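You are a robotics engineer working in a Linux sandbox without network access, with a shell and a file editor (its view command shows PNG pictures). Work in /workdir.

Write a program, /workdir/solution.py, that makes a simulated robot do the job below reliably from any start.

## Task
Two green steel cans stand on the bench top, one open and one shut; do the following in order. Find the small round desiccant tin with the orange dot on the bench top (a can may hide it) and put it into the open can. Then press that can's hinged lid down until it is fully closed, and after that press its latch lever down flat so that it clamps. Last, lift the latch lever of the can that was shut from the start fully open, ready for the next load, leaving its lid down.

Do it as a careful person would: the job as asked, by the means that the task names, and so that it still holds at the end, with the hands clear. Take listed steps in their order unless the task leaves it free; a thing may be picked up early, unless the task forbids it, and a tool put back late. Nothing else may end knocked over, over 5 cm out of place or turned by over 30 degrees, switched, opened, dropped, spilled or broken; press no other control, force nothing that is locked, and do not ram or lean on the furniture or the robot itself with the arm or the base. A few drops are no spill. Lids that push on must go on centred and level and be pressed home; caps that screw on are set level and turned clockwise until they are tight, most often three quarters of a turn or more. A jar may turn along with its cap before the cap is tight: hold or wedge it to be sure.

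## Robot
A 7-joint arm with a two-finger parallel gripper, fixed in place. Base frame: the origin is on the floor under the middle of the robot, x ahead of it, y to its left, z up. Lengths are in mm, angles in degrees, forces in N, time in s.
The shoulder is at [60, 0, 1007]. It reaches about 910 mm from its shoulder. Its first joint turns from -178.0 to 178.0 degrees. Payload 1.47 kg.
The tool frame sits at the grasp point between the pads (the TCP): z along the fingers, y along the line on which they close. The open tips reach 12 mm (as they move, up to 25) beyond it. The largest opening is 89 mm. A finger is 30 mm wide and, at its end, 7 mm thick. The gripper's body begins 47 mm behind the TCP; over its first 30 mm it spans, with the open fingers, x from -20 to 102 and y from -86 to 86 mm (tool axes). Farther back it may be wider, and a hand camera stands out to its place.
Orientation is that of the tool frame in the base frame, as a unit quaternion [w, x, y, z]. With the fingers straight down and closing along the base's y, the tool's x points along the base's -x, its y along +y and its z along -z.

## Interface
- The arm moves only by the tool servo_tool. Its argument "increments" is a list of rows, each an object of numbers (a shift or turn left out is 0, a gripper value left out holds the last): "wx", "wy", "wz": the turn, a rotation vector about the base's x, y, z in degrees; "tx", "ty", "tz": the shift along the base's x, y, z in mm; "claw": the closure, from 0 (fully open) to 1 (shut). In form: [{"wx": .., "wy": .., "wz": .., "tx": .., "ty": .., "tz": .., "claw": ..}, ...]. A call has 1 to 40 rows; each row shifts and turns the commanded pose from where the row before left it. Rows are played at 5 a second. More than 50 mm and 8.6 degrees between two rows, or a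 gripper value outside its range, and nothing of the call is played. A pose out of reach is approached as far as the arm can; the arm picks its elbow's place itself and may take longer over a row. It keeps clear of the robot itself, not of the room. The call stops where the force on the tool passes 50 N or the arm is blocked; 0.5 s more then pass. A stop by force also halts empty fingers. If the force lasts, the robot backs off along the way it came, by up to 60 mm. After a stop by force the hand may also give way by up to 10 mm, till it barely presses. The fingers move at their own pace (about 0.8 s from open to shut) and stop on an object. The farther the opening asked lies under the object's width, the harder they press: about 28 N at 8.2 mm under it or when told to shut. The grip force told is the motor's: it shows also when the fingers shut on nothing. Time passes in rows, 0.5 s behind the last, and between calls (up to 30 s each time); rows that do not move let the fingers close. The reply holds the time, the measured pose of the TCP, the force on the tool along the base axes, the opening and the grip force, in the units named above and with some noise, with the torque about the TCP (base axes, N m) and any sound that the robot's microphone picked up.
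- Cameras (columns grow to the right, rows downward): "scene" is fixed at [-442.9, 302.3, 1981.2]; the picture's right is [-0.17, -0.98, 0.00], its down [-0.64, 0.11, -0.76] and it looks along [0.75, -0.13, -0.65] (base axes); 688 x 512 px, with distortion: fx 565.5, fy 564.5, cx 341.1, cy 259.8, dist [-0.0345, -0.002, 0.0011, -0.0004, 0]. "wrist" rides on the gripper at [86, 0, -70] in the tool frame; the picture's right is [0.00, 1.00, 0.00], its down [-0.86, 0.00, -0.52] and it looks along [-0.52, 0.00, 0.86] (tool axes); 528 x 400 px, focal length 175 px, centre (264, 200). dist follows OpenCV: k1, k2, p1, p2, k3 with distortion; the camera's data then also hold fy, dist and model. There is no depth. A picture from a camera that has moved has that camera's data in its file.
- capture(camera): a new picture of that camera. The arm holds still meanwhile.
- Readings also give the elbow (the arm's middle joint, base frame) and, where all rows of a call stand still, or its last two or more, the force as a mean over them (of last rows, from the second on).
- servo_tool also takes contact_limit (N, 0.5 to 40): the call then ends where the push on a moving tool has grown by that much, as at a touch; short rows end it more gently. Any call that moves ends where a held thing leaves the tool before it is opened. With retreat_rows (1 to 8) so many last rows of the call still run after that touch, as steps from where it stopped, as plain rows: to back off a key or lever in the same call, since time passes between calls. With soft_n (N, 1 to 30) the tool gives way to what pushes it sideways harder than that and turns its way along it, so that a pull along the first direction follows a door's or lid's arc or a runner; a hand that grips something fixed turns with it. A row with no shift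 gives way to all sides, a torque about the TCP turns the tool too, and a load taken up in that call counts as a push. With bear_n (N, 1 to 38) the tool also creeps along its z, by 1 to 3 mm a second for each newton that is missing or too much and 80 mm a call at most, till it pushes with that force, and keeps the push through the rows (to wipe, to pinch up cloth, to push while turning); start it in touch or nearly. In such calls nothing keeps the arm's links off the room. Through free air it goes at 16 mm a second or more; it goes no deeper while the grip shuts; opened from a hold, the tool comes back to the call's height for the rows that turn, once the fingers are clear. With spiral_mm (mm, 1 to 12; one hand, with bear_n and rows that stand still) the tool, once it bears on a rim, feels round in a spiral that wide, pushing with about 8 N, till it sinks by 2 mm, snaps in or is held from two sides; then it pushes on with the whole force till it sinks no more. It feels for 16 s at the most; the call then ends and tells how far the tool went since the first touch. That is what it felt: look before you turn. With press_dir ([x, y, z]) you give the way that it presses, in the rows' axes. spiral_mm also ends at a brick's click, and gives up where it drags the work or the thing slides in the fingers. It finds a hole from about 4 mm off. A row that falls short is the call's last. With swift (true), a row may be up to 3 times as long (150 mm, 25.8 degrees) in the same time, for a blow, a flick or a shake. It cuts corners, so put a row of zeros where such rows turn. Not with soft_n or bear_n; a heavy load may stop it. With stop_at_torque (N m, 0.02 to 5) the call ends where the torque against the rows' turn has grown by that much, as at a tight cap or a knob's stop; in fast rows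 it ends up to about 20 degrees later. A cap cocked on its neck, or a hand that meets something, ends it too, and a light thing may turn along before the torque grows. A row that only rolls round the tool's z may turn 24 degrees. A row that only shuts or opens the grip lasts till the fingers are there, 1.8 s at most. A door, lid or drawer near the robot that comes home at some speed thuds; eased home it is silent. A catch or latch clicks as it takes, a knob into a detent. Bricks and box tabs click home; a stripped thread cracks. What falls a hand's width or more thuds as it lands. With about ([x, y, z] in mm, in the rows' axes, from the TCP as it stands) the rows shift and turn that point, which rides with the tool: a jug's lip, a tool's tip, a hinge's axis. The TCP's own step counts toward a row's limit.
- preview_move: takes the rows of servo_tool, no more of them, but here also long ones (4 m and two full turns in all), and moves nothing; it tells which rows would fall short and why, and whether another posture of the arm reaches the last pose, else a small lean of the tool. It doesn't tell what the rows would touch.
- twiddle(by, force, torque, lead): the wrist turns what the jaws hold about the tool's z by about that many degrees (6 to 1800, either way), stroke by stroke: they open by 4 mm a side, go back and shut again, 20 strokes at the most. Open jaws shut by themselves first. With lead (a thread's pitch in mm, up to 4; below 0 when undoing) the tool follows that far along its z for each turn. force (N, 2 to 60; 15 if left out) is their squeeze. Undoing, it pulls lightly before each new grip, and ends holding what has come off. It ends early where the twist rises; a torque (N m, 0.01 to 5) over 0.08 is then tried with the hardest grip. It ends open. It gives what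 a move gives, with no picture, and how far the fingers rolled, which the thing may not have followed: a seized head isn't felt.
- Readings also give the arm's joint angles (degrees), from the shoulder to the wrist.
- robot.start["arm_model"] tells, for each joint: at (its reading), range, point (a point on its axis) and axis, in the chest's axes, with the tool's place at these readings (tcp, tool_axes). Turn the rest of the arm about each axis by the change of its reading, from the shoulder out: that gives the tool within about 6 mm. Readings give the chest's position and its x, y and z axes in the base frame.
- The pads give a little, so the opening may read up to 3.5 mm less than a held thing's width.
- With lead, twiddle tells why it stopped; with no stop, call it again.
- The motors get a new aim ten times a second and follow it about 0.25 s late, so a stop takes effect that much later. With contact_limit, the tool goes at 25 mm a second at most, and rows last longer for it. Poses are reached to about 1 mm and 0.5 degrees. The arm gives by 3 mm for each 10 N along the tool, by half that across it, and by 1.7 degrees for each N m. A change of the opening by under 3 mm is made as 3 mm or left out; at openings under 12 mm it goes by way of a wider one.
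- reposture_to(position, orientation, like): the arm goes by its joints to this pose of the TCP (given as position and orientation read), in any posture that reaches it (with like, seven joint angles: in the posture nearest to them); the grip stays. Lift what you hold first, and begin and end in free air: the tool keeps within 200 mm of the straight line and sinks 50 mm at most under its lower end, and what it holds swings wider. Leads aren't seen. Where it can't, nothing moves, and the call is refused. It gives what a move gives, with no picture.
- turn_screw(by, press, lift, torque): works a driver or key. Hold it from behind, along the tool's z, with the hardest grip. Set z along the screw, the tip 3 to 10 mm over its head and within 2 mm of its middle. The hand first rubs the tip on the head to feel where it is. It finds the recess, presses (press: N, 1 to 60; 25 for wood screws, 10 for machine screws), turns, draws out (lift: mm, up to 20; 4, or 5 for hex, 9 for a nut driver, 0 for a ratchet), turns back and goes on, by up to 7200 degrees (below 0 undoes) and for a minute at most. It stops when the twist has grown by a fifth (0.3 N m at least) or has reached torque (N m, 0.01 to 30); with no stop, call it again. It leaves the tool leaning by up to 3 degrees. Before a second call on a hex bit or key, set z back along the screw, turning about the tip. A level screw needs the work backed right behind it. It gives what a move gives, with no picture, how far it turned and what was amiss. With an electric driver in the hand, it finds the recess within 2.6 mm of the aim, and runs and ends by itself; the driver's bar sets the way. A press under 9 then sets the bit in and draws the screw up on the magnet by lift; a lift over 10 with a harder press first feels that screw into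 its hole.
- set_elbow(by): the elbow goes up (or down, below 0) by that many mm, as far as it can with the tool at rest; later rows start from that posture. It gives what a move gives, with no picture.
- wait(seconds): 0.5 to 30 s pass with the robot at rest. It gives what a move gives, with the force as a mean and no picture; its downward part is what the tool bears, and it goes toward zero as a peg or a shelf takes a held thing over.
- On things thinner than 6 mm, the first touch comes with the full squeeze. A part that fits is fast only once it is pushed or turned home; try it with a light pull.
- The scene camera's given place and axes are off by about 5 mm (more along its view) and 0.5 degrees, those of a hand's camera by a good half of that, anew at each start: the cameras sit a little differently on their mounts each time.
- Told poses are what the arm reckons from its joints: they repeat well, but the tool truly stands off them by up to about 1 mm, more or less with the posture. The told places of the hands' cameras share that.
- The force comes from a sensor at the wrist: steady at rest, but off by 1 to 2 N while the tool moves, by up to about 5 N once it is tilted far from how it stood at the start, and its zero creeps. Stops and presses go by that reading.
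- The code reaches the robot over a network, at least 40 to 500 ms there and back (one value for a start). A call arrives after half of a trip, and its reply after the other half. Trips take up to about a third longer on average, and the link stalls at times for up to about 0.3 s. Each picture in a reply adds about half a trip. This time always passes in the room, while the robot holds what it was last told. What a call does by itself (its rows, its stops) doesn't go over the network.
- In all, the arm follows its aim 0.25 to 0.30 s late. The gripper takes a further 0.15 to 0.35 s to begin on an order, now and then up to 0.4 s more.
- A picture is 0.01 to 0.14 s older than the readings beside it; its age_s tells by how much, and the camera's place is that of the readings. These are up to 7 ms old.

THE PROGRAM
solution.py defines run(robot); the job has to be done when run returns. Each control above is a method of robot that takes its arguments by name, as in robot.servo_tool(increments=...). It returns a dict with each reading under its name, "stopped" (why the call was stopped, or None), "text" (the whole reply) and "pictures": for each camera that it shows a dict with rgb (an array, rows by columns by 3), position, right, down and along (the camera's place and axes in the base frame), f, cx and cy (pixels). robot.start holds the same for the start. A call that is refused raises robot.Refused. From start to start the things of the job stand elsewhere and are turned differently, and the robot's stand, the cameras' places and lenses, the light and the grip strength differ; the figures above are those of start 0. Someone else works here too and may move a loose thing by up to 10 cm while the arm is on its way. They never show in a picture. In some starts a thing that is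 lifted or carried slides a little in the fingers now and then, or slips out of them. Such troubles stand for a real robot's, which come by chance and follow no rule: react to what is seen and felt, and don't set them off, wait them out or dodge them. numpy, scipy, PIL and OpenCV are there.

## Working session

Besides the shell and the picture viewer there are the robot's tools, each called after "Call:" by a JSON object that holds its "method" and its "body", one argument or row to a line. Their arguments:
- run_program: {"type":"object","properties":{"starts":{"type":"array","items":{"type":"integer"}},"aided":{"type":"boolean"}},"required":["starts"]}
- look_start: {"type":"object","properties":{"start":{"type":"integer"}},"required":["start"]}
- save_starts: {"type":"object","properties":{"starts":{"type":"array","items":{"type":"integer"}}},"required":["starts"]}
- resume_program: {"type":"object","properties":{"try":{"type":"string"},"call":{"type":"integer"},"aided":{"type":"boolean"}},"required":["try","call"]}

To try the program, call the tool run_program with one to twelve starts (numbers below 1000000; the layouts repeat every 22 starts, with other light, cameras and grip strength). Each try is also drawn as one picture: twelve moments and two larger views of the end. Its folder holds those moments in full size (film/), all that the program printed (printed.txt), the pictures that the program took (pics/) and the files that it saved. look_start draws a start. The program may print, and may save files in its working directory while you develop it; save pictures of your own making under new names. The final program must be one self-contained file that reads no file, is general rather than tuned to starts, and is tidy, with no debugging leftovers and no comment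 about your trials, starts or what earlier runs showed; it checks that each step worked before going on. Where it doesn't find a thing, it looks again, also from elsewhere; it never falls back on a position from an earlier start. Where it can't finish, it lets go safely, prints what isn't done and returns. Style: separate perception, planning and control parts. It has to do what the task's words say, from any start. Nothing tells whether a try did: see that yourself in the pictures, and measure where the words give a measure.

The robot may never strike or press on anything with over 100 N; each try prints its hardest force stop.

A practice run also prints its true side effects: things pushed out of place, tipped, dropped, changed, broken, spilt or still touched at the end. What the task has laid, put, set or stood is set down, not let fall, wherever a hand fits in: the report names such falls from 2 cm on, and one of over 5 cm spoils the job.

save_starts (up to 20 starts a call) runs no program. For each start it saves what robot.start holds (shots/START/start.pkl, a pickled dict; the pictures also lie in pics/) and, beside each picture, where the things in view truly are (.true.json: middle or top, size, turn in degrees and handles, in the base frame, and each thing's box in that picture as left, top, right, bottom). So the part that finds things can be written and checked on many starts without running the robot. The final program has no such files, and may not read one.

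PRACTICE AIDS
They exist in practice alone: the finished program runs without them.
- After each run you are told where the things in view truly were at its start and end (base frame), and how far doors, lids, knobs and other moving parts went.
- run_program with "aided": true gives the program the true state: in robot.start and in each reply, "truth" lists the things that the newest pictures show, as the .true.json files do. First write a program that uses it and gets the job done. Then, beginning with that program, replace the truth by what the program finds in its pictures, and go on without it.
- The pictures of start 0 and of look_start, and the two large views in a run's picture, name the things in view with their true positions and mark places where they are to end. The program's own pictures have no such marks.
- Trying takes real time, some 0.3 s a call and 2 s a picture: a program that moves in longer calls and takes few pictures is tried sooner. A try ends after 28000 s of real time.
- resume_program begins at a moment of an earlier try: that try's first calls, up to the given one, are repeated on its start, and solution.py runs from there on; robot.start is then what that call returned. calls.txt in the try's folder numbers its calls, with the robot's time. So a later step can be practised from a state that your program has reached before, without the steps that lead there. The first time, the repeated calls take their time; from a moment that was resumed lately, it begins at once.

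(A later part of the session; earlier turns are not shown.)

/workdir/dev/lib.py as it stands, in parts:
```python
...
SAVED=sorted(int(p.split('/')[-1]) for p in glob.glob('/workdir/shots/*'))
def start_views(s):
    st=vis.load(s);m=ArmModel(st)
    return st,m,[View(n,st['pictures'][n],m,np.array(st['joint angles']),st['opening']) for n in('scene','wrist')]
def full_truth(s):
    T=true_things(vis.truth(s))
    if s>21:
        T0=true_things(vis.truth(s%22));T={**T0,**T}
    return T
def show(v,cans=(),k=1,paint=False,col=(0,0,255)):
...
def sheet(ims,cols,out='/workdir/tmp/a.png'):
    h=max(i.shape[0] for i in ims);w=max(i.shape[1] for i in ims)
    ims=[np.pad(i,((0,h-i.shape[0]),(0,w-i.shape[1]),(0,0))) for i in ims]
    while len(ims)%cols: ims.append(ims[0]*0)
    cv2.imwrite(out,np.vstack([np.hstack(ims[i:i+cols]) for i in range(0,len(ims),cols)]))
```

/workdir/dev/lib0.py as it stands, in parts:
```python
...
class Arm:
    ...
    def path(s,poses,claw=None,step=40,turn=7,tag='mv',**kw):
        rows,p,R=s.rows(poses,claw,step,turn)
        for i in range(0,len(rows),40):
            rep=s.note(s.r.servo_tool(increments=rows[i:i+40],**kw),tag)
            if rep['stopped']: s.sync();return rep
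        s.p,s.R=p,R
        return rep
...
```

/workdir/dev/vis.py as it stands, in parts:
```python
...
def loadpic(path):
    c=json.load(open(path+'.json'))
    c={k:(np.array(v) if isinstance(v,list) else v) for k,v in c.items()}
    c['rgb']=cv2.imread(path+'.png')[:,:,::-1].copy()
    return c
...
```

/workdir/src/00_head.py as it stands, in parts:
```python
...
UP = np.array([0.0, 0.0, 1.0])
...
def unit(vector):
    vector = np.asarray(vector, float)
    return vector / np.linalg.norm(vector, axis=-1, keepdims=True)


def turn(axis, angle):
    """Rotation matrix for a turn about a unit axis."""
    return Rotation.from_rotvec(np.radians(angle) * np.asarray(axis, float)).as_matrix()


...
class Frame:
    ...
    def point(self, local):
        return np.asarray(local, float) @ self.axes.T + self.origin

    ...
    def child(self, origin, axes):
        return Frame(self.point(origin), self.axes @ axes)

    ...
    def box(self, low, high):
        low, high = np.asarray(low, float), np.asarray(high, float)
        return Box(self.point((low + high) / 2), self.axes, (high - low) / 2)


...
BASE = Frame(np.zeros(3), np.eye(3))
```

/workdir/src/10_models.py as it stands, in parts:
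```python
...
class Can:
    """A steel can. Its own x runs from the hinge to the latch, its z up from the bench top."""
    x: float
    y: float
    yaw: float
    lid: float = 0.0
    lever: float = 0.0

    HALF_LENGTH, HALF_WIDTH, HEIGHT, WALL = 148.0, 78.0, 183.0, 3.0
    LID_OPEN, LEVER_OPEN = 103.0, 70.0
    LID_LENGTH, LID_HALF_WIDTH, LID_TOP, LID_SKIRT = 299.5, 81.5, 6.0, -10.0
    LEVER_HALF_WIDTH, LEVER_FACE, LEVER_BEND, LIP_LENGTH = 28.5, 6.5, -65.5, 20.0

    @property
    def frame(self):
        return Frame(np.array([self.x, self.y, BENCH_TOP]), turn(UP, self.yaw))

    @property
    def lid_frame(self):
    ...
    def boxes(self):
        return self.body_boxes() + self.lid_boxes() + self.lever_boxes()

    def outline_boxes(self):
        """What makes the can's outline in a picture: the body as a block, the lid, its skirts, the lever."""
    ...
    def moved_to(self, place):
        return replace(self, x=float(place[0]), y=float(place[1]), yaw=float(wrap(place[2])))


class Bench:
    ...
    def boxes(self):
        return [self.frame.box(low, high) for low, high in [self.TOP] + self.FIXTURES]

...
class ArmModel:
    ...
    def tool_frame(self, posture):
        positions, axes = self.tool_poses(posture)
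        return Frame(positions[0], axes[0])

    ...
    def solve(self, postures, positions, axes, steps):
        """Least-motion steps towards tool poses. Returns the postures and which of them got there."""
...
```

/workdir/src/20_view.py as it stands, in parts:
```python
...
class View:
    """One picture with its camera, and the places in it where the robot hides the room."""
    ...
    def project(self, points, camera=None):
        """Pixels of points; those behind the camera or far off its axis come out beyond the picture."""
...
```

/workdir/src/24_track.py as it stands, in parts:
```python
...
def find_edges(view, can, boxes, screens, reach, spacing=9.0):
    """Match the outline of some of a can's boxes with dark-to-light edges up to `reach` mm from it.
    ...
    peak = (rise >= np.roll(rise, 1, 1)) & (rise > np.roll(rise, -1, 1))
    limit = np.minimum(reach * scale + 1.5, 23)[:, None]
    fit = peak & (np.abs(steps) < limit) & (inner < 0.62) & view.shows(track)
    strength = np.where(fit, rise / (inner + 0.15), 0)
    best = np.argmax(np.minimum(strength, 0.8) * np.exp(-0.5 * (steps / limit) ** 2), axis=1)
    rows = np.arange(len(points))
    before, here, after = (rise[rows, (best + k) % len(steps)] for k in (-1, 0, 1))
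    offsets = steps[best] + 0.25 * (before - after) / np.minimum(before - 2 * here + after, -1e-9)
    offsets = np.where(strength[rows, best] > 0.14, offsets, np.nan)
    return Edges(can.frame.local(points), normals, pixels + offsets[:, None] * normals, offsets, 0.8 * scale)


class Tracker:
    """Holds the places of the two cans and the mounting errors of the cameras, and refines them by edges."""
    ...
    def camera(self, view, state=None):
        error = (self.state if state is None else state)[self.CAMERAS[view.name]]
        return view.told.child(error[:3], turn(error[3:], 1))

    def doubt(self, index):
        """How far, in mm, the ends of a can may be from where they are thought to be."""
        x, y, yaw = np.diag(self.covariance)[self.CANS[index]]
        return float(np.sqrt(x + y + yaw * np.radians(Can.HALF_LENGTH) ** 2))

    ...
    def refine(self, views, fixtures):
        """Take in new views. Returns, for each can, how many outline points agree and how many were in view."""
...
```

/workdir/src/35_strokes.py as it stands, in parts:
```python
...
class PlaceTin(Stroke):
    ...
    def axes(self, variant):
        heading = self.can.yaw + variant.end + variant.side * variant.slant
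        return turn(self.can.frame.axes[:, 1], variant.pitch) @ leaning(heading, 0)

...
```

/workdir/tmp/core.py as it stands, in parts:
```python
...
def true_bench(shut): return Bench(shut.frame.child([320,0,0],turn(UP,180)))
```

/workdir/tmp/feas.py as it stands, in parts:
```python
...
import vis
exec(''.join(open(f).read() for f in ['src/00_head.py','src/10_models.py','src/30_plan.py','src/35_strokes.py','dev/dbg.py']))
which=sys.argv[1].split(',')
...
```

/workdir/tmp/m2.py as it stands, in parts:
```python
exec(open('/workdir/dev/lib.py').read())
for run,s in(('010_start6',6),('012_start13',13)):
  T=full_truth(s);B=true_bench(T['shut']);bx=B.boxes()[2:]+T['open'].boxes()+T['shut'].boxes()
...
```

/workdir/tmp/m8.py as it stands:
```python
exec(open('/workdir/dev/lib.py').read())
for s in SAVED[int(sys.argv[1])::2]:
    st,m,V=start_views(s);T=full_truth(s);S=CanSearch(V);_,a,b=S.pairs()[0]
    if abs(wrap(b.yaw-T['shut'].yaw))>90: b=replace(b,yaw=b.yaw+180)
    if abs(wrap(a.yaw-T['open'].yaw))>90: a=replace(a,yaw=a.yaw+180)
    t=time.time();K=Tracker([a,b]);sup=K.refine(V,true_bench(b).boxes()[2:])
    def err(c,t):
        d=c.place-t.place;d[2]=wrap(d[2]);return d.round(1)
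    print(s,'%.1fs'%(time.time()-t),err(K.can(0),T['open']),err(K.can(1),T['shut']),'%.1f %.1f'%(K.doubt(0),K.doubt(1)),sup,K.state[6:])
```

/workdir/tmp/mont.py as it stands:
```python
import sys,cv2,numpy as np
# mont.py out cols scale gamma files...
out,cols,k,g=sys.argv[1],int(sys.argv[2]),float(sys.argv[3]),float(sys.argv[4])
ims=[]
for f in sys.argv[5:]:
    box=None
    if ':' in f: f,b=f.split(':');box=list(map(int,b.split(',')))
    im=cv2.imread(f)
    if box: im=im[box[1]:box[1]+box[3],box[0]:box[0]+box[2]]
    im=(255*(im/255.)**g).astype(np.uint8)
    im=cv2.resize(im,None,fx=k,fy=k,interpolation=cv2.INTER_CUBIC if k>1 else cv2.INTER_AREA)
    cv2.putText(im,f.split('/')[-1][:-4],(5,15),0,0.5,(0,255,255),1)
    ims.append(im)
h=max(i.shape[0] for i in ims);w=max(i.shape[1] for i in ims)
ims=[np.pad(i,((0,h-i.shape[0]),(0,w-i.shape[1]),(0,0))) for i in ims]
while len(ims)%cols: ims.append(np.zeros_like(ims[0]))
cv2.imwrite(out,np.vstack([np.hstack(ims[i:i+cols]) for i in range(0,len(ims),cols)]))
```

```bash
cd /workdir && cat >> dev/lib.py <<'EOF'
def run_views(run,s):
    import re,os
    st,m,V=start_views(s);L=[]
    for l in open(f'/workdir/runs/{run}/printed.txt'):
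        g=re.search(r' op ([\d.-]+) [\d.-]+ q \[([^\]]*)\]',l)
        if g: L.append((np.array(list(map(float,g.group(2).split(',')))),float(g.group(1))))
    out=[]
    C=np.array([m.tool_frame(q).point([86,0,-70]) for q,_ in L]);D=np.array([m.tool_frame(q).axes@[-.52,0,.855] for q,_ in L])
    for f in sorted(glob.glob(f'/workdir/runs/{run}/pics/*_wrist.png'))[1:]:
        p=vis.loadpic(f[:-4]);i=np.argmin(np.linalg.norm(C-p['position'],axis=1)+300*np.linalg.norm(D-p['along'],axis=1))
        v=View('wrist',p,m,L[i][0],L[i][1],V[1].white);v.id=os.path.basename(f)[:3];out.append(v)
    return st,m,V,out
EOF
cat > tmp/c1.py <<'EOF'
exec(open('/workdir/dev/lib.py').read())
st,m,V,W=run_views('010_start6',6);T=full_truth(6)
K=Tracker([T['open'],T['shut']]);fx=true_bench(T['shut']).boxes()[2:]
for v in [V]+[[w] for w in W]:
    sup=K.refine(v,fx);print((K.can(0).place-T['open'].place).round(1),(K.can(1).place-T['shut'].place).round(1),'%.1f %.1f'%(K.doubt(0),K.doubt(1)),sup,K.state[6:12])
ims=[]
for w in W:
    w.camera=K.camera(w);ims.append(show(w,[K.can(0),K.can(1)],1))
sheet(ims,4)
EOF
python3 tmp/c1.py
```

```text
[-0.9  3.8 -0.7] [-1.7  8.8 -0.1] 4.2 4.9 [(222, 318), (199, 223)] [-0.2  0.9 -3.9 -0.1  0.1  0.3]
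[-2.3  2.4 -0.3] [-4.1  6.2  0.5] 1.9 2.2 [(95, 252), (18, 19)] [-0.3 -0.4 -5.3 -0.2  0.1 -0.1]
[-1.9  1.3 -0.5] [-1.7  4.1  0.4] 2.0 1.6 [(0, 0), (7, 18)] [-0.7 -2.  -3.9 -0.4  0.   0.1]
[-0.9  0.7 -0.4] [-1.1  2.7  0.6] 2.2 1.4 [(0, 0), (34, 38)] [-0.5 -0.8 -2.6 -0.2 -0.   0.1]
[ 2.1 -0.8  1.3] [-0.3  1.3 -0.3] 1.7 0.9 [(36, 81), (55, 62)] [-0.3 -0.4 -2.3 -0.3 -0.  -0.1]
[-0.  -2.2  0.9] [ 1.3  1.4 -0.3] 1.9 1.2 [(107, 191), (31, 125)] [-0.6 -0.2 -2.4 -0.2  0.  -0.2]
[ 0.8 -2.1  0.9] [ 1.4  0.2 -0.1] 2.2 1.4 [(0, 0), (86, 146)] [-1.2 -0.6 -1.7 -0.2  0.1 -0.1]
[ 3.2 -2.4  0.7] [-0.8  1.   0.1] 1.8 1.1 [(15, 15), (112, 131)] [-1.4 -0.5 -1.3 -0.2  0.1 -0.1]
[2.3 1.5 0.7] [-0.8  1.2  0.1] 1.1 1.6 [(38, 41), (0, 0)] [-1.4 -0.7 -1.  -0.2  0.1 -0. ]
[1.2 0.7 0.6] [-1.6  1.5  0. ] 1.3 1.1 [(44, 63), (53, 53)] [-1.4 -0.8 -0.7 -0.2  0.1 -0. ]
[ 3.1 -0.1  1.2] [-1.6  1.5  0. ] 0.9 1.7 [(44, 93), (0, 0)] [-1.5 -0.9 -0.9 -0.2  0.1 -0. ]
[ 0.1 -1.3  0.4] [-1.1  1.5 -0. ] 0.8 1.7 [(78, 97), (58, 78)] [-1.7 -1.3 -0.9 -0.3 -0.   0. ]
[ 0.3 -1.1  0.5] [-1.   1.5 -0. ] 1.0 2.1 [(36, 55), (0, 0)] [-1.8 -1.3 -0.8 -0.3 -0.   0. ]
[0.8 1.7 0.3] [-0.8  3.6 -0.2] 0.8 1.3 [(47, 62), (28, 28)] [-1.6 -1.2 -0.4 -0.3 -0.   0. ]
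[1.2 0.9 0.2] [-0.8  3.5 -0.1] 1.0 1.7 [(108, 144), (34, 87)] [-1.6 -1.2 -0.4 -0.4 -0.   0.1]
```

View /workdir/tmp/a.png

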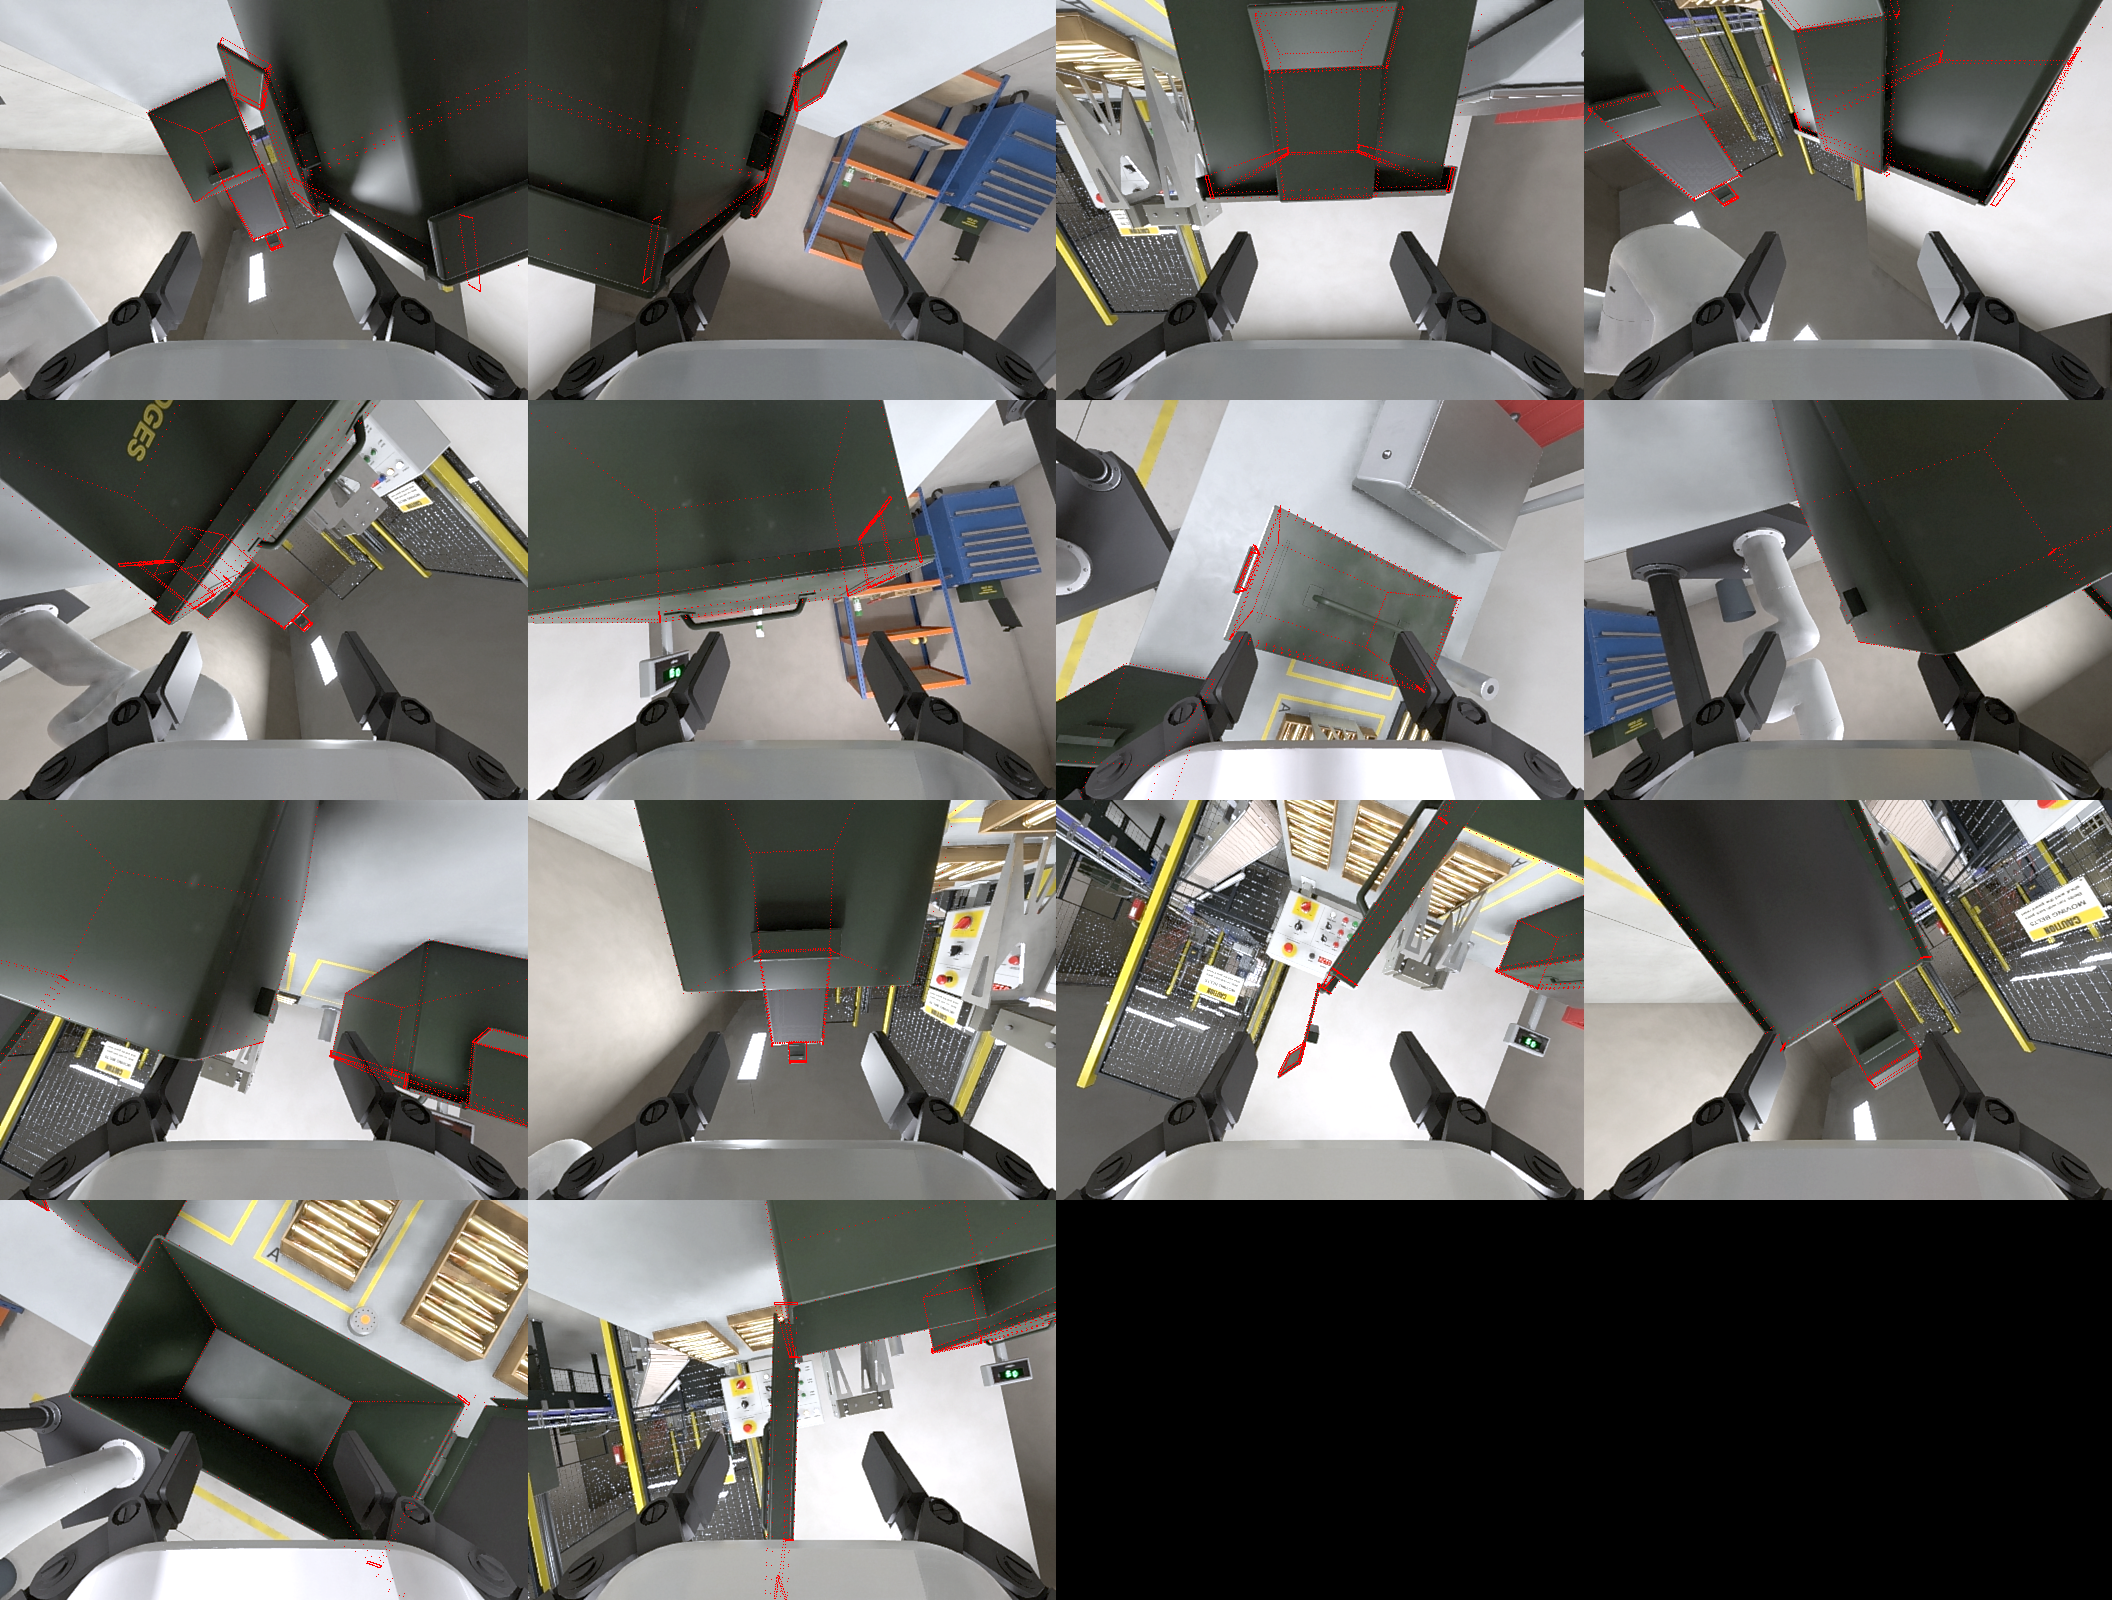

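```bash
cd /workdir && cat > tmp/c2.py <<'EOF'
exec(open('/workdir/dev/lib.py').read())
import scipy.sparse as sp
names='a b h r lidb lidl lid0 lidtop skirt skirtl skirt0 pxs pxw shutx openx lidang'.split()
P0=np.array([148,78,183,8,81.5,299.5,0,6,-10,288,0,0,0,0,0,0.])
def boxes(can,P):
    a,b,h,r,lb,ll,l0,lt,sk,sl,s0=P[:11];lid=replace(can,lid=can.lid+(P[15] if can.lid else 0)).lid_frame
    return [can.frame.box((-a,-b,0),(a,b,h)),lid.box((l0,-lb,lt-4),(ll,lb,lt)),lid.box((s0,-lb,sk),(sl,2-lb,lt)),lid.box((s0,lb-2,sk),(sl,lb,lt))]
sets=[]
for s in SAVED:
    if s%22==3 and s!=3 : continue
    st,m,V=start_views(s);T=full_truth(s)
    if s%22==3: continue
    if s==6: V=V+run_views('010_start6',6)[3]
    if s==13: V=V+run_views('012_start13',13)[3][:8]
    sets.append(dict(s=s,V=V,T=T,x=np.zeros(18)))
def cans(D,x,P):
    out=[]
    for i,k in enumerate(('open','shut')):
        c=D['T'][k];c=c.moved_to(c.place+x[3*i:3*i+3]+np.r_[c.frame.axes[:2,0]*P[14-i],0]);out.append(c)
    return out
def cam(v,x):
    e=x[6:12] if v.name=='wrist' else x[12:18];return v.told.child(e[:3],turn(e[3:],1))
def match(D,P,reach):
    M=[];C=cans(D,D['x'],P);fx=true_bench(C[1]).boxes()[2:]
    for v in D['V']:
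        v.camera=cam(v,D['x'])
        for i in(0,1):
            B=boxes(C[i],P)
            for bi,b in enumerate(B):
                E=find_edges(v,SimpleNamespace(outline_boxes=lambda:B+C[i].outline_boxes()[4:],frame=BASE),[b],fx+C[1-i].outline_boxes(),reach)
                ok=np.isfinite(E.offsets)
                if ok.sum()>2: M.append((v,i,bi,((E.points-b.centre)@b.axes/b.half)[ok],E.normals[ok],E.found[ok],E.slop[ok]))
    return M
def res(D,M,x,P):
    C=cans(D,x,P);BB=[boxes(c,P) for c in C];out=[]
    for v,i,bi,u,n,f,slop in M:
        b=BB[i][bi];loc=u*b.half;c=cam(v,x)
        if bi==0:
            vert=(np.abs(np.abs(u[:,:2])-1)<1e-6).all(1);sg=np.sign(u)*[1,1,0]
            cen=loc-sg*P[3];ray=cen-(c.origin-b.centre)@b.axes;nn=unit(np.cross(ray,UP));nn*=np.sign((nn*sg).sum(1))[:,None]
            loc=np.where(vert[:,None],cen+nn*P[3],loc)
        px=v.project(loc@b.axes.T+b.centre,c)
        out.append((((px-f)*n).sum(1)+P[11 if v.name=='scene' else 12])/np.hypot(.5,slop*.6))
    return np.concatenate(out)
sig=np.r_[.5,.5,.4,.5,.5,.2,[2.2]*3,[.3]*3,4,4,8,[.45]*3]
P=P0.copy();NP=len(P)
for reach in(10,6,4,3,3):
    MM=[match(D,P,reach) for D in sets]
    for it in range(3):
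        n=len(sets);H=np.zeros((NP+18*n,)*2);g=np.zeros(NP+18*n)
        H[:NP,:NP]+=np.eye(NP)/25;g[:NP]+=(P-P0)/25
        for k,(D,M) in enumerate(zip(sets,MM)):
            e=res(D,M,D['x'],P)
            J=np.column_stack([res(D,M,D['x'],P+d)-e for d in np.eye(NP)*.01]+[res(D,M,D['x']+d,P)-e for d in np.eye(18)*.01])/.01
            w=.3/(1+(e/(.4*reach))**2);ix=np.r_[:NP,NP+18*k:NP+18*k+18]
            H[np.ix_(ix,ix)]+=J.T@(w[:,None]*J);g[ix]+=J.T@(w*e);j=ix[NP:];H[j,j]+=1/sig**2;g[j]+=D['x']/sig**2
        d=-np.linalg.solve(H,g);P+=d[:NP]
        for k,D in enumerate(sets): D['x']+=d[NP+18*k:NP+18*k+18]
    print(reach,dict(zip(names,P.round(2).tolist())))
print(np.sqrt(np.diag(np.linalg.inv(H)))[:NP].round(2).tolist())
X=np.array([D['x'] for D in sets]);np.set_printoptions(precision=2);print(X.mean(0));print(X.std(0))
for D in sets:
    if D['s'] in(6,13): print(D['x'])
EOF
time python3 tmp/c2.py
```

```text
10 {'a': 147.33, 'b': 77.29, 'h': 183.73, 'r': 1.86, 'lidb': 80.83, 'lidl': 301.96, 'lid0': 1.21, 'lidtop': 7.6, 'skirt': -8.96, 'skirtl': 299.11, 'skirt0': 6.67, 'pxs': -0.34, 'pxw': -0.43, 'shutx': -0.81, 'openx': -0.26, 'lidang': -0.15}
6 {'a': 147.44, 'b': 77.58, 'h': 183.47, 'r': 2.63, 'lidb': 80.78, 'lidl': 302.21, 'lid0': 0.92, 'lidtop': 7.9, 'skirt': -8.87, 'skirtl': 303.78, 'skirt0': 9.51, 'pxs': -0.34, 'pxw': -0.51, 'shutx': -1.03, 'openx': -0.01, 'lidang': -0.13}
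4 {'a': 147.53, 'b': 77.69, 'h': 183.24, 'r': 3.07, 'lidb': 80.8, 'lidl': 301.99, 'lid0': 0.49, 'lidtop': 7.84, 'skirt': -8.88, 'skirtl': 303.37, 'skirt0': 10.89, 'pxs': -0.33, 'pxw': -0.53, 'shutx': -0.93, 'openx': 0.11, 'lidang': -0.12}
3 {'a': 147.56, 'b': 77.69, 'h': 183.1, 'r': 3.25, 'lidb': 80.83, 'lidl': 301.93, 'lid0': 0.02, 'lidtop': 7.71, 'skirt': -8.91, 'skirtl': 303.27, 'skirt0': 13.89, 'pxs': -0.31, 'pxw': -0.5, 'shutx': -0.81, 'openx': 0.11, 'lidang': -0.1}
3 {'a': 147.58, 'b': 77.71, 'h': 183.1, 'r': 3.27, 'lidb': 80.86, 'lidl': 301.97, 'lid0': -0.27, 'lidtop': 7.67, 'skirt': -8.96, 'skirtl': 303.23, 'skirt0': 15.55, 'pxs': -0.31, 'pxw': -0.51, 'shutx': -0.8, 'openx': 0.11, 'lidang': -0.07}
[0.13, 0.11, 0.15, 0.28, 0.1, 0.23, 0.22, 0.11, 0.15, 0.26, 0.56, 0.04, 0.05, 0.24, 0.19, 0.04]
[ 0.08 -0.09 -0.02 -0.04  0.05 -0.03  0.78  0.24 -0.23 -0.14  0.08  0.02 -0.33  0.15  0.43 -0.06  0.05  0.13]
[0.21 0.21 0.29 0.24 0.18 0.07 1.18 1.71 2.73 0.19 0.19 0.17 2.96 2.54 5.12 0.27 0.29 0.22]
[-0.32  0.22  0.24 -0.31 -0.07  0.05 -2.8   0.51  1.65 -0.08  0.22  0.13 -2.79  0.23 -0.16  0.26  0.26 -0.08]
[ 0.73 -0.33 -0.94  0.95  0.24 -0.12  2.51 -1.48 -1.78 -0.24  0.1   0.5  -0.   -0.03 -2.5  -0.25 -0.4   0.41]
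real	0m27.935s
user	0m30.515s
sys	0m0.412s
```

```bash
cd /workdir && python3 - <<'EOF'
import re
p='src/10_models.py';s=open(p).read()
s=s.replace("HALF_LENGTH, HALF_WIDTH, HEIGHT, WALL = 148.0, 78.0, 183.0, 3.0","HALF_LENGTH, HALF_WIDTH, HEIGHT, WALL = 147.5, 77.6, 183.0, 2.6")
s=s.replace("LID_LENGTH, LID_HALF_WIDTH, LID_TOP, LID_SKIRT = 299.5, 81.5, 6.0, -10.0","LID_LENGTH, LID_HALF_WIDTH, LID_TOP, LID_SKIRT = 302.0, 81.0, 7.5, -9.0")
open(p,'w').write(s)
p='src/24_track.py';s=open(p).read()
s=s.replace("""    offsets = np.where(strength[rows, best] > 0.14, offsets, np.nan)
""","""    offsets = np.where(strength[rows, best] > 0.14, offsets + GLARE, np.nan)
""")
s="GLARE = 0.42  # pixels by which a light background eats into a dark outline\n\n\n"+s
open(p,'w').write(s)
EOF
(OMP_NUM_THREADS=1 python3 tmp/m8.py 0 > tmp/o1 & OMP_NUM_THREADS=1 python3 tmp/m8.py 1 > tmp/o2; wait); sort -n tmp/o1 tmp/o2 | cut -c1-110; python3 tmp/c1.py
cat > tmp/t1.py <<'EOF'
exec(open('/workdir/dev/lib.py').read())
ims=[]
for s in SAVED:
    st,m,V=start_views(s);T=full_truth(s)
    if 'tin' not in T: print(s,'no tin');continue
    g=np.arange(-60,60.1,1.);P=np.stack(np.broadcast_arrays(T['tin'][0]+g[None],T['tin'][1]-g[:,None],894.),-1)
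    for v in V:
        px=v.project(P).astype(np.float32);im=cv2.remap(st['pictures'][v.name]['rgb'][:,:,::-1],px[...,0],px[...,1],cv2.INTER_CUBIC)
        cv2.putText(im,'%d%s'%(s,v.name[0]),(2,12),0,.45,(0,0,255),1);ims.append(im)
sheet(ims,12)
EOF
python3 tmp/t1.py
```

```text
0 0.2s [ 2.2 -0.7  0.2] [ 1.3 -0.   0.1] 4.8 5.6 [(180, 194), (168, 182)] [ 0.1  1.2 -1.9 -0.2 -0.  -0.1 -0.1 
1 0.2s [-0.1  3.   0.4] [-0.5  4.3  0. ] 4.5 5.7 [(304, 386), (132, 136)] [ 1.6  3.2 -3.1 -0.3  0.3  0.1 -2.2 
2 0.2s [-0.6 -1.3  0.2] [-2.   1.7  0. ] 4.4 5.3 [(318, 339), (107, 113)] [-0.2  1.3 -1.6 -0.2  0.4 -0.1 -1.4 
3 0.2s [-1.7  0.1  0.4] [-1.3  2.6  0.3] 4.6 5.5 [(300, 334), (208, 261)] [ 1.9  2.  -0.5 -0.1  0.2  0.  -0.4 
4 0.2s [-3.8  2.  -0.7] [-2.5  3.4 -0.2] 4.3 4.6 [(332, 397), (61, 80)] [ 1.   2.6 -2.  -0.4  0.2  0.2  2.5 -0
5 0.2s [ 2.3  2.1 -0.2] [ 2.5  3.  -0. ] 4.5 5.0 [(315, 372), (91, 103)] [ 0.7  0.7 -0.3  0.  -0.2 -0.1  1.7  
6 0.2s [-1.8  4.4 -0.5] [-2.1  6.1 -0.1] 4.2 4.9 [(216, 325), (201, 221)] [ 0.3 -0.3 -1.  -0.   0.2  0.2 -1.  
7 0.2s [-2.2  1.2  0.2] [-2.4  0.7  0. ] 4.3 4.7 [(372, 413), (187, 204)] [ 1.1 -0.5  2.2 -0.   0.2  0.1  2.  
8 0.2s [-1.4 -1.  -0.3] [-1.2 -2.5 -0.1] 4.6 4.9 [(265, 289), (201, 216)] [-0.2 -0.4  0.3  0.1  0.1  0.1 -0.6 
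9 0.2s [ 4.8 -0.1  0.6] [ 6.2 -0.3 -0.3] 4.5 5.6 [(387, 461), (112, 129)] [ 0.3  0.5 -2.2 -0.1  0.1 -0.   1.2 
10 0.2s [ 2.9 -2.5  0.2] [ 5.7 -1.4  0.1] 4.5 4.8 [(281, 308), (118, 157)] [ 0.3  0.7 -0.9 -0.3 -0.   0.1 -0. 
11 0.2s [-3.8  3.4  0.5] [-6.1  4.3  0.1] 4.8 6.0 [(247, 289), (104, 132)] [ 2.3  0.2  1.4 -0.1  0.1 -0.3 -3.9
12 0.2s [ 1.2 -0.8  0.1] [-0.7  1.9 -0. ] 4.4 5.6 [(277, 354), (175, 207)] [ 0.6  1.2 -2.1 -0.3  0.2 -0.1 -0.4
13 0.2s [ 2.9 -0.5 -0.5] [ 2.2  0.1 -0. ] 4.5 5.6 [(429, 491), (147, 151)] [ 0.8  0.9 -1.1 -0.2  0.2  0.2  0.1
14 0.2s [ 2.7 -0.7  0. ] [ 2.5  1.1 -0. ] 4.4 5.7 [(296, 354), (115, 128)] [ 0.4  0.4  0.3 -0.   0.1 -0.1 -0.8
15 0.2s [-4.1 -2.   0.4] [-5.  -0.8  0.2] 4.5 5.9 [(291, 341), (84, 119)] [-1.5  1.2  0.2 -0.1  0.1  0.1 -0.8 
16 0.2s [ 0.4 -2.6 -0.3] [ 1.7  4.7 -0.4] 4.4 5.4 [(272, 309), (112, 116)] [ 0.2  0.1 -4.3 -0.1  0.2  0.5  5.6
17 0.2s [ 2.2  0.4 -0.5] [ 2.1  2.1 -0.1] 4.4 5.6 [(324, 383), (152, 159)] [ 0.4  2.3 -5.3 -0.2  0.4  0.1  1.5
18 0.2s [ 0.8  1.3 -0.4] [-1.8  1.7  0. ] 4.7 5.1 [(232, 315), (143, 184)] [-0.9  0.5  0.5 -0.1  0.  -0.  -2. 
19 0.2s [ 4.6  2.1 -0.2] [4.8 2.  0.1] 4.8 6.1 [(250, 292), (110, 155)] [ 1.4 -0.7 -2.3 -0.   0.2 -0.2 -0.6  3
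20 0.2s [ 3.  -0.4 -0.3] [ 2.7 -0.5  0.1] 4.2 4.4 [(308, 386), (164, 188)] [-0.8 -0.1  0.1 -0.   0.3 -0.  -1.6
21 0.2s [-2.4  0.9  0.4] [-2.6  1.2  1.3] 4.4 5.6 [(334, 346), (147, 169)] [-0.4  0.6 -1.9 -0.1  0.3 -0.1  1.1
22 0.2s [-1.  -2.4 -0. ] [ 0.2 -2.6 -0.2] 4.8 4.9 [(262, 313), (92, 123)] [-0.8  1.3 -1.7 -0.  -0.1 -0.1 -0.5 
23 0.2s [-1.3 -2.7  0.3] [-0.4 -1.5 -0.2] 4.4 4.7 [(323, 399), (189, 206)] [-0.9  1.1  1.5 -0.2 -0.3  0.1 -0.2
24 0.2s [-0.3  2.2 -0. ] [-0.9  4.8 -0. ] 4.3 5.3 [(334, 344), (137, 140)] [ 1.5 -1.9  4.4  0.1  0.3  0.1 -0.7
25 0.2s [0.7 0.5 0.8] [-2.2  2.7  0.6] 4.5 5.4 [(336, 357), (198, 239)] [ 0.5  1.4 -2.5 -0.1 -0.1 -0.   0.4  0
26 0.2s [ 4.3 -2.6 -0.1] [ 5.2 -2.3 -0. ] 4.2 4.7 [(420, 461), (117, 125)] [ 0.7  2.6 -0.9  0.   0.3 -0.   1.2
30 0.2s [ 0.2 -2.  -0.5] [ 3.3 -2.5 -0.3] 4.5 4.9 [(243, 289), (167, 188)] [ 0.3  0.1  1.4  0.1 -0.1 -0.1  1.2
32 0.2s [4.6 1.4 0.4] [4.2 3.1 0.1] 4.5 4.8 [(258, 298), (181, 209)] [-0.   0.5 -3.9 -0.2 -0.1  0.1 -2.  -2.1 
47 0.2s [-0.2 -0.   0.5] [-0.6  2.5  0.3] 4.6 5.5 [(323, 356), (221, 256)] [ 0.4  0.3 -0.2  0.  -0.1 -0.2 -0.3
69 0.2s [ 2.3 -3.5  0.4] [ 2.5 -2.8  0.3] 4.5 5.4 [(323, 356), (206, 246)] [ 1.3  0.9 -2.5 -0.2  0.1 -0.1  0.5
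91 0.2s [ 3.3 -4.1  0.5] [ 1.8 -4.   0.3] 4.4 5.4 [(340, 357), (213, 235)] [-0.1  1.5 -3.5 -0.4  0.1  0.3  1.5
[-1.9  4.2 -0.6] [-2.   5.8 -0.1] 4.2 4.9 [(221, 322), (202, 220)] [ 0.1 -0.5 -1.2 -0.   0.2  0.2]
[-1.7  2.2 -0.5] [-0.1  3.3 -0.1] 1.9 2.2 [(94, 255), (15, 16)] [-0.2  0.4 -1.4 -0.  -0.   0.3]
[-1.3  0.4 -0.4] [0.1 0.7 0.1] 1.9 1.3 [(0, 0), (12, 15)] [-2.   0.2  0.1 -0.1  0.   0.2]
[-1.9  0.9 -0.5] [-0.   1.1  0.1] 2.2 1.3 [(0, 0), (35, 44)] [-1.9 -0.8 -0.8 -0.2  0.   0.3]
[2.3 0.4 1.3] [-0.3  0.5 -0.2] 1.7 0.9 [(42, 81), (52, 58)] [-1.6 -0.7 -0.6 -0.3  0.1  0. ]
[ 0.5 -0.8  0.9] [ 1.1  0.8 -0.1] 1.8 1.2 [(87, 189), (28, 130)] [-1.6 -0.4 -0.6 -0.2  0.  -0. ]
[ 0.7 -0.8  0.9] [ 1.   0.1 -0.1] 2.1 1.3 [(0, 0), (100, 151)] [-1.8 -0.4 -0.5 -0.2  0.1  0. ]
[ 1.5 -0.7  0.8] [-0.5  0.7  0.1] 1.8 0.9 [(15, 15), (121, 126)] [-1.9 -0.2 -0.  -0.2  0.   0. ]
[0.4 1.4 0.5] [-0.5  0.9  0.1] 1.1 1.5 [(38, 41), (0, 0)] [-1.9 -0.4  0.1 -0.2  0.1  0. ]
[-1.4 -0.3  0.2] [ 0.   0.9 -0.1] 1.2 1.1 [(46, 61), (53, 53)] [-1.9 -0.5  0.5 -0.2  0.1  0. ]
[ 0.8 -1.1  0.2] [-0.1  0.9 -0.1] 0.9 1.6 [(39, 92), (0, 0)] [-2.1 -0.6  0.3 -0.2  0.1  0. ]
[-0.1 -0.   0.2] [-0.1  0.3 -0.2] 0.8 1.7 [(82, 90), (56, 78)] [-2.2 -0.7  0.2 -0.2  0.1  0.1]
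[-0.2  0.5  0.3] [-0.   0.3 -0.2] 1.0 2.1 [(46, 53), (0, 0)] [-2.3 -0.7  0.2 -0.2  0.1  0.1]
[0.6 1.9 0.1] [-0.3  1.4 -0.2] 0.7 1.3 [(59, 78), (28, 28)] [-2.2 -0.6  0.5 -0.2  0.1  0.1]
[0.6 1.8 0.2] [-0.2  1.4 -0.2] 1.0 1.6 [(126, 143), (35, 86)] [-2.3 -0.7  0.5 -0.2  0.1  0.1]
```

View /workdir/tmp/a.png

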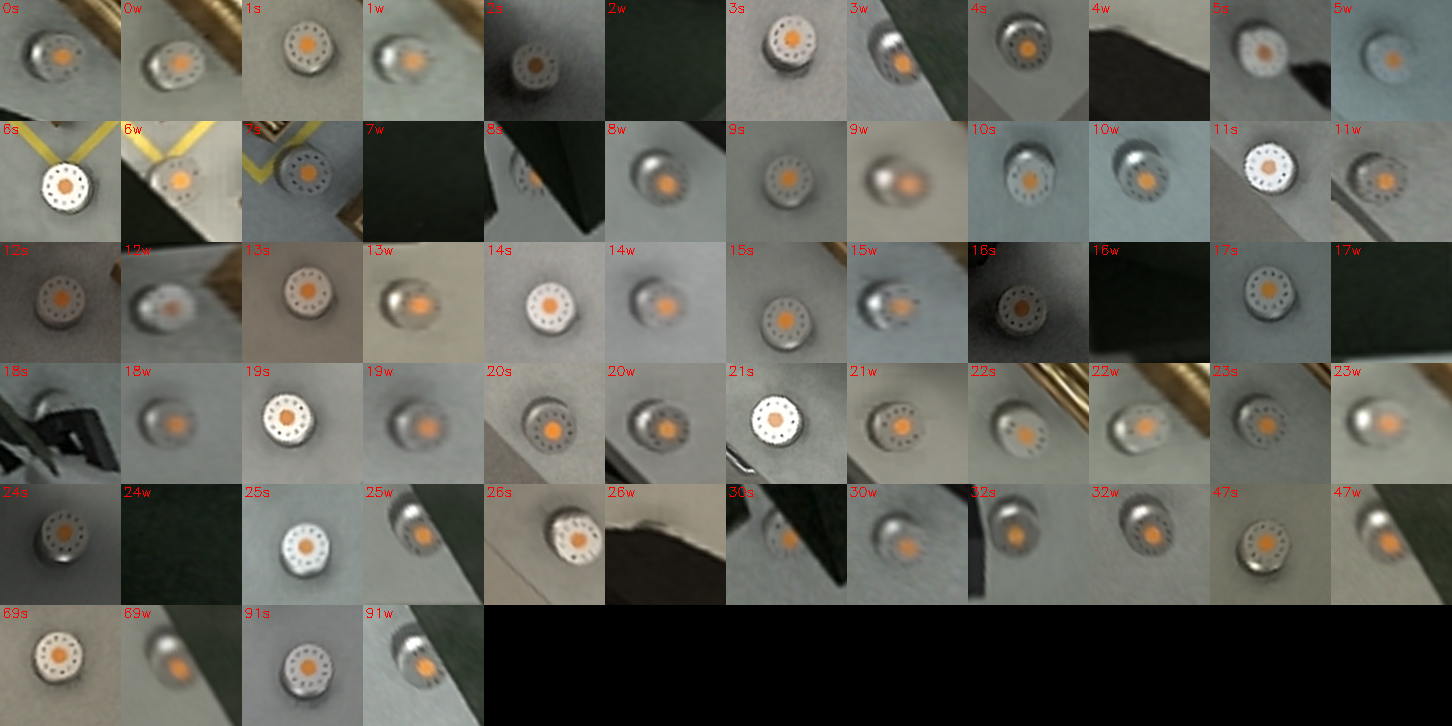

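```bash
cd /workdir && python3 tmp/mont.py tmp/a.png 4 1 0.7 runs/012_start13/pics/0{05,08,14,17,20,23,28,31,46,50,64,89,92,99}_wrist.png runs/012_start13/pics/1{13,19}_wrist.png
```

```text
(no output)
```

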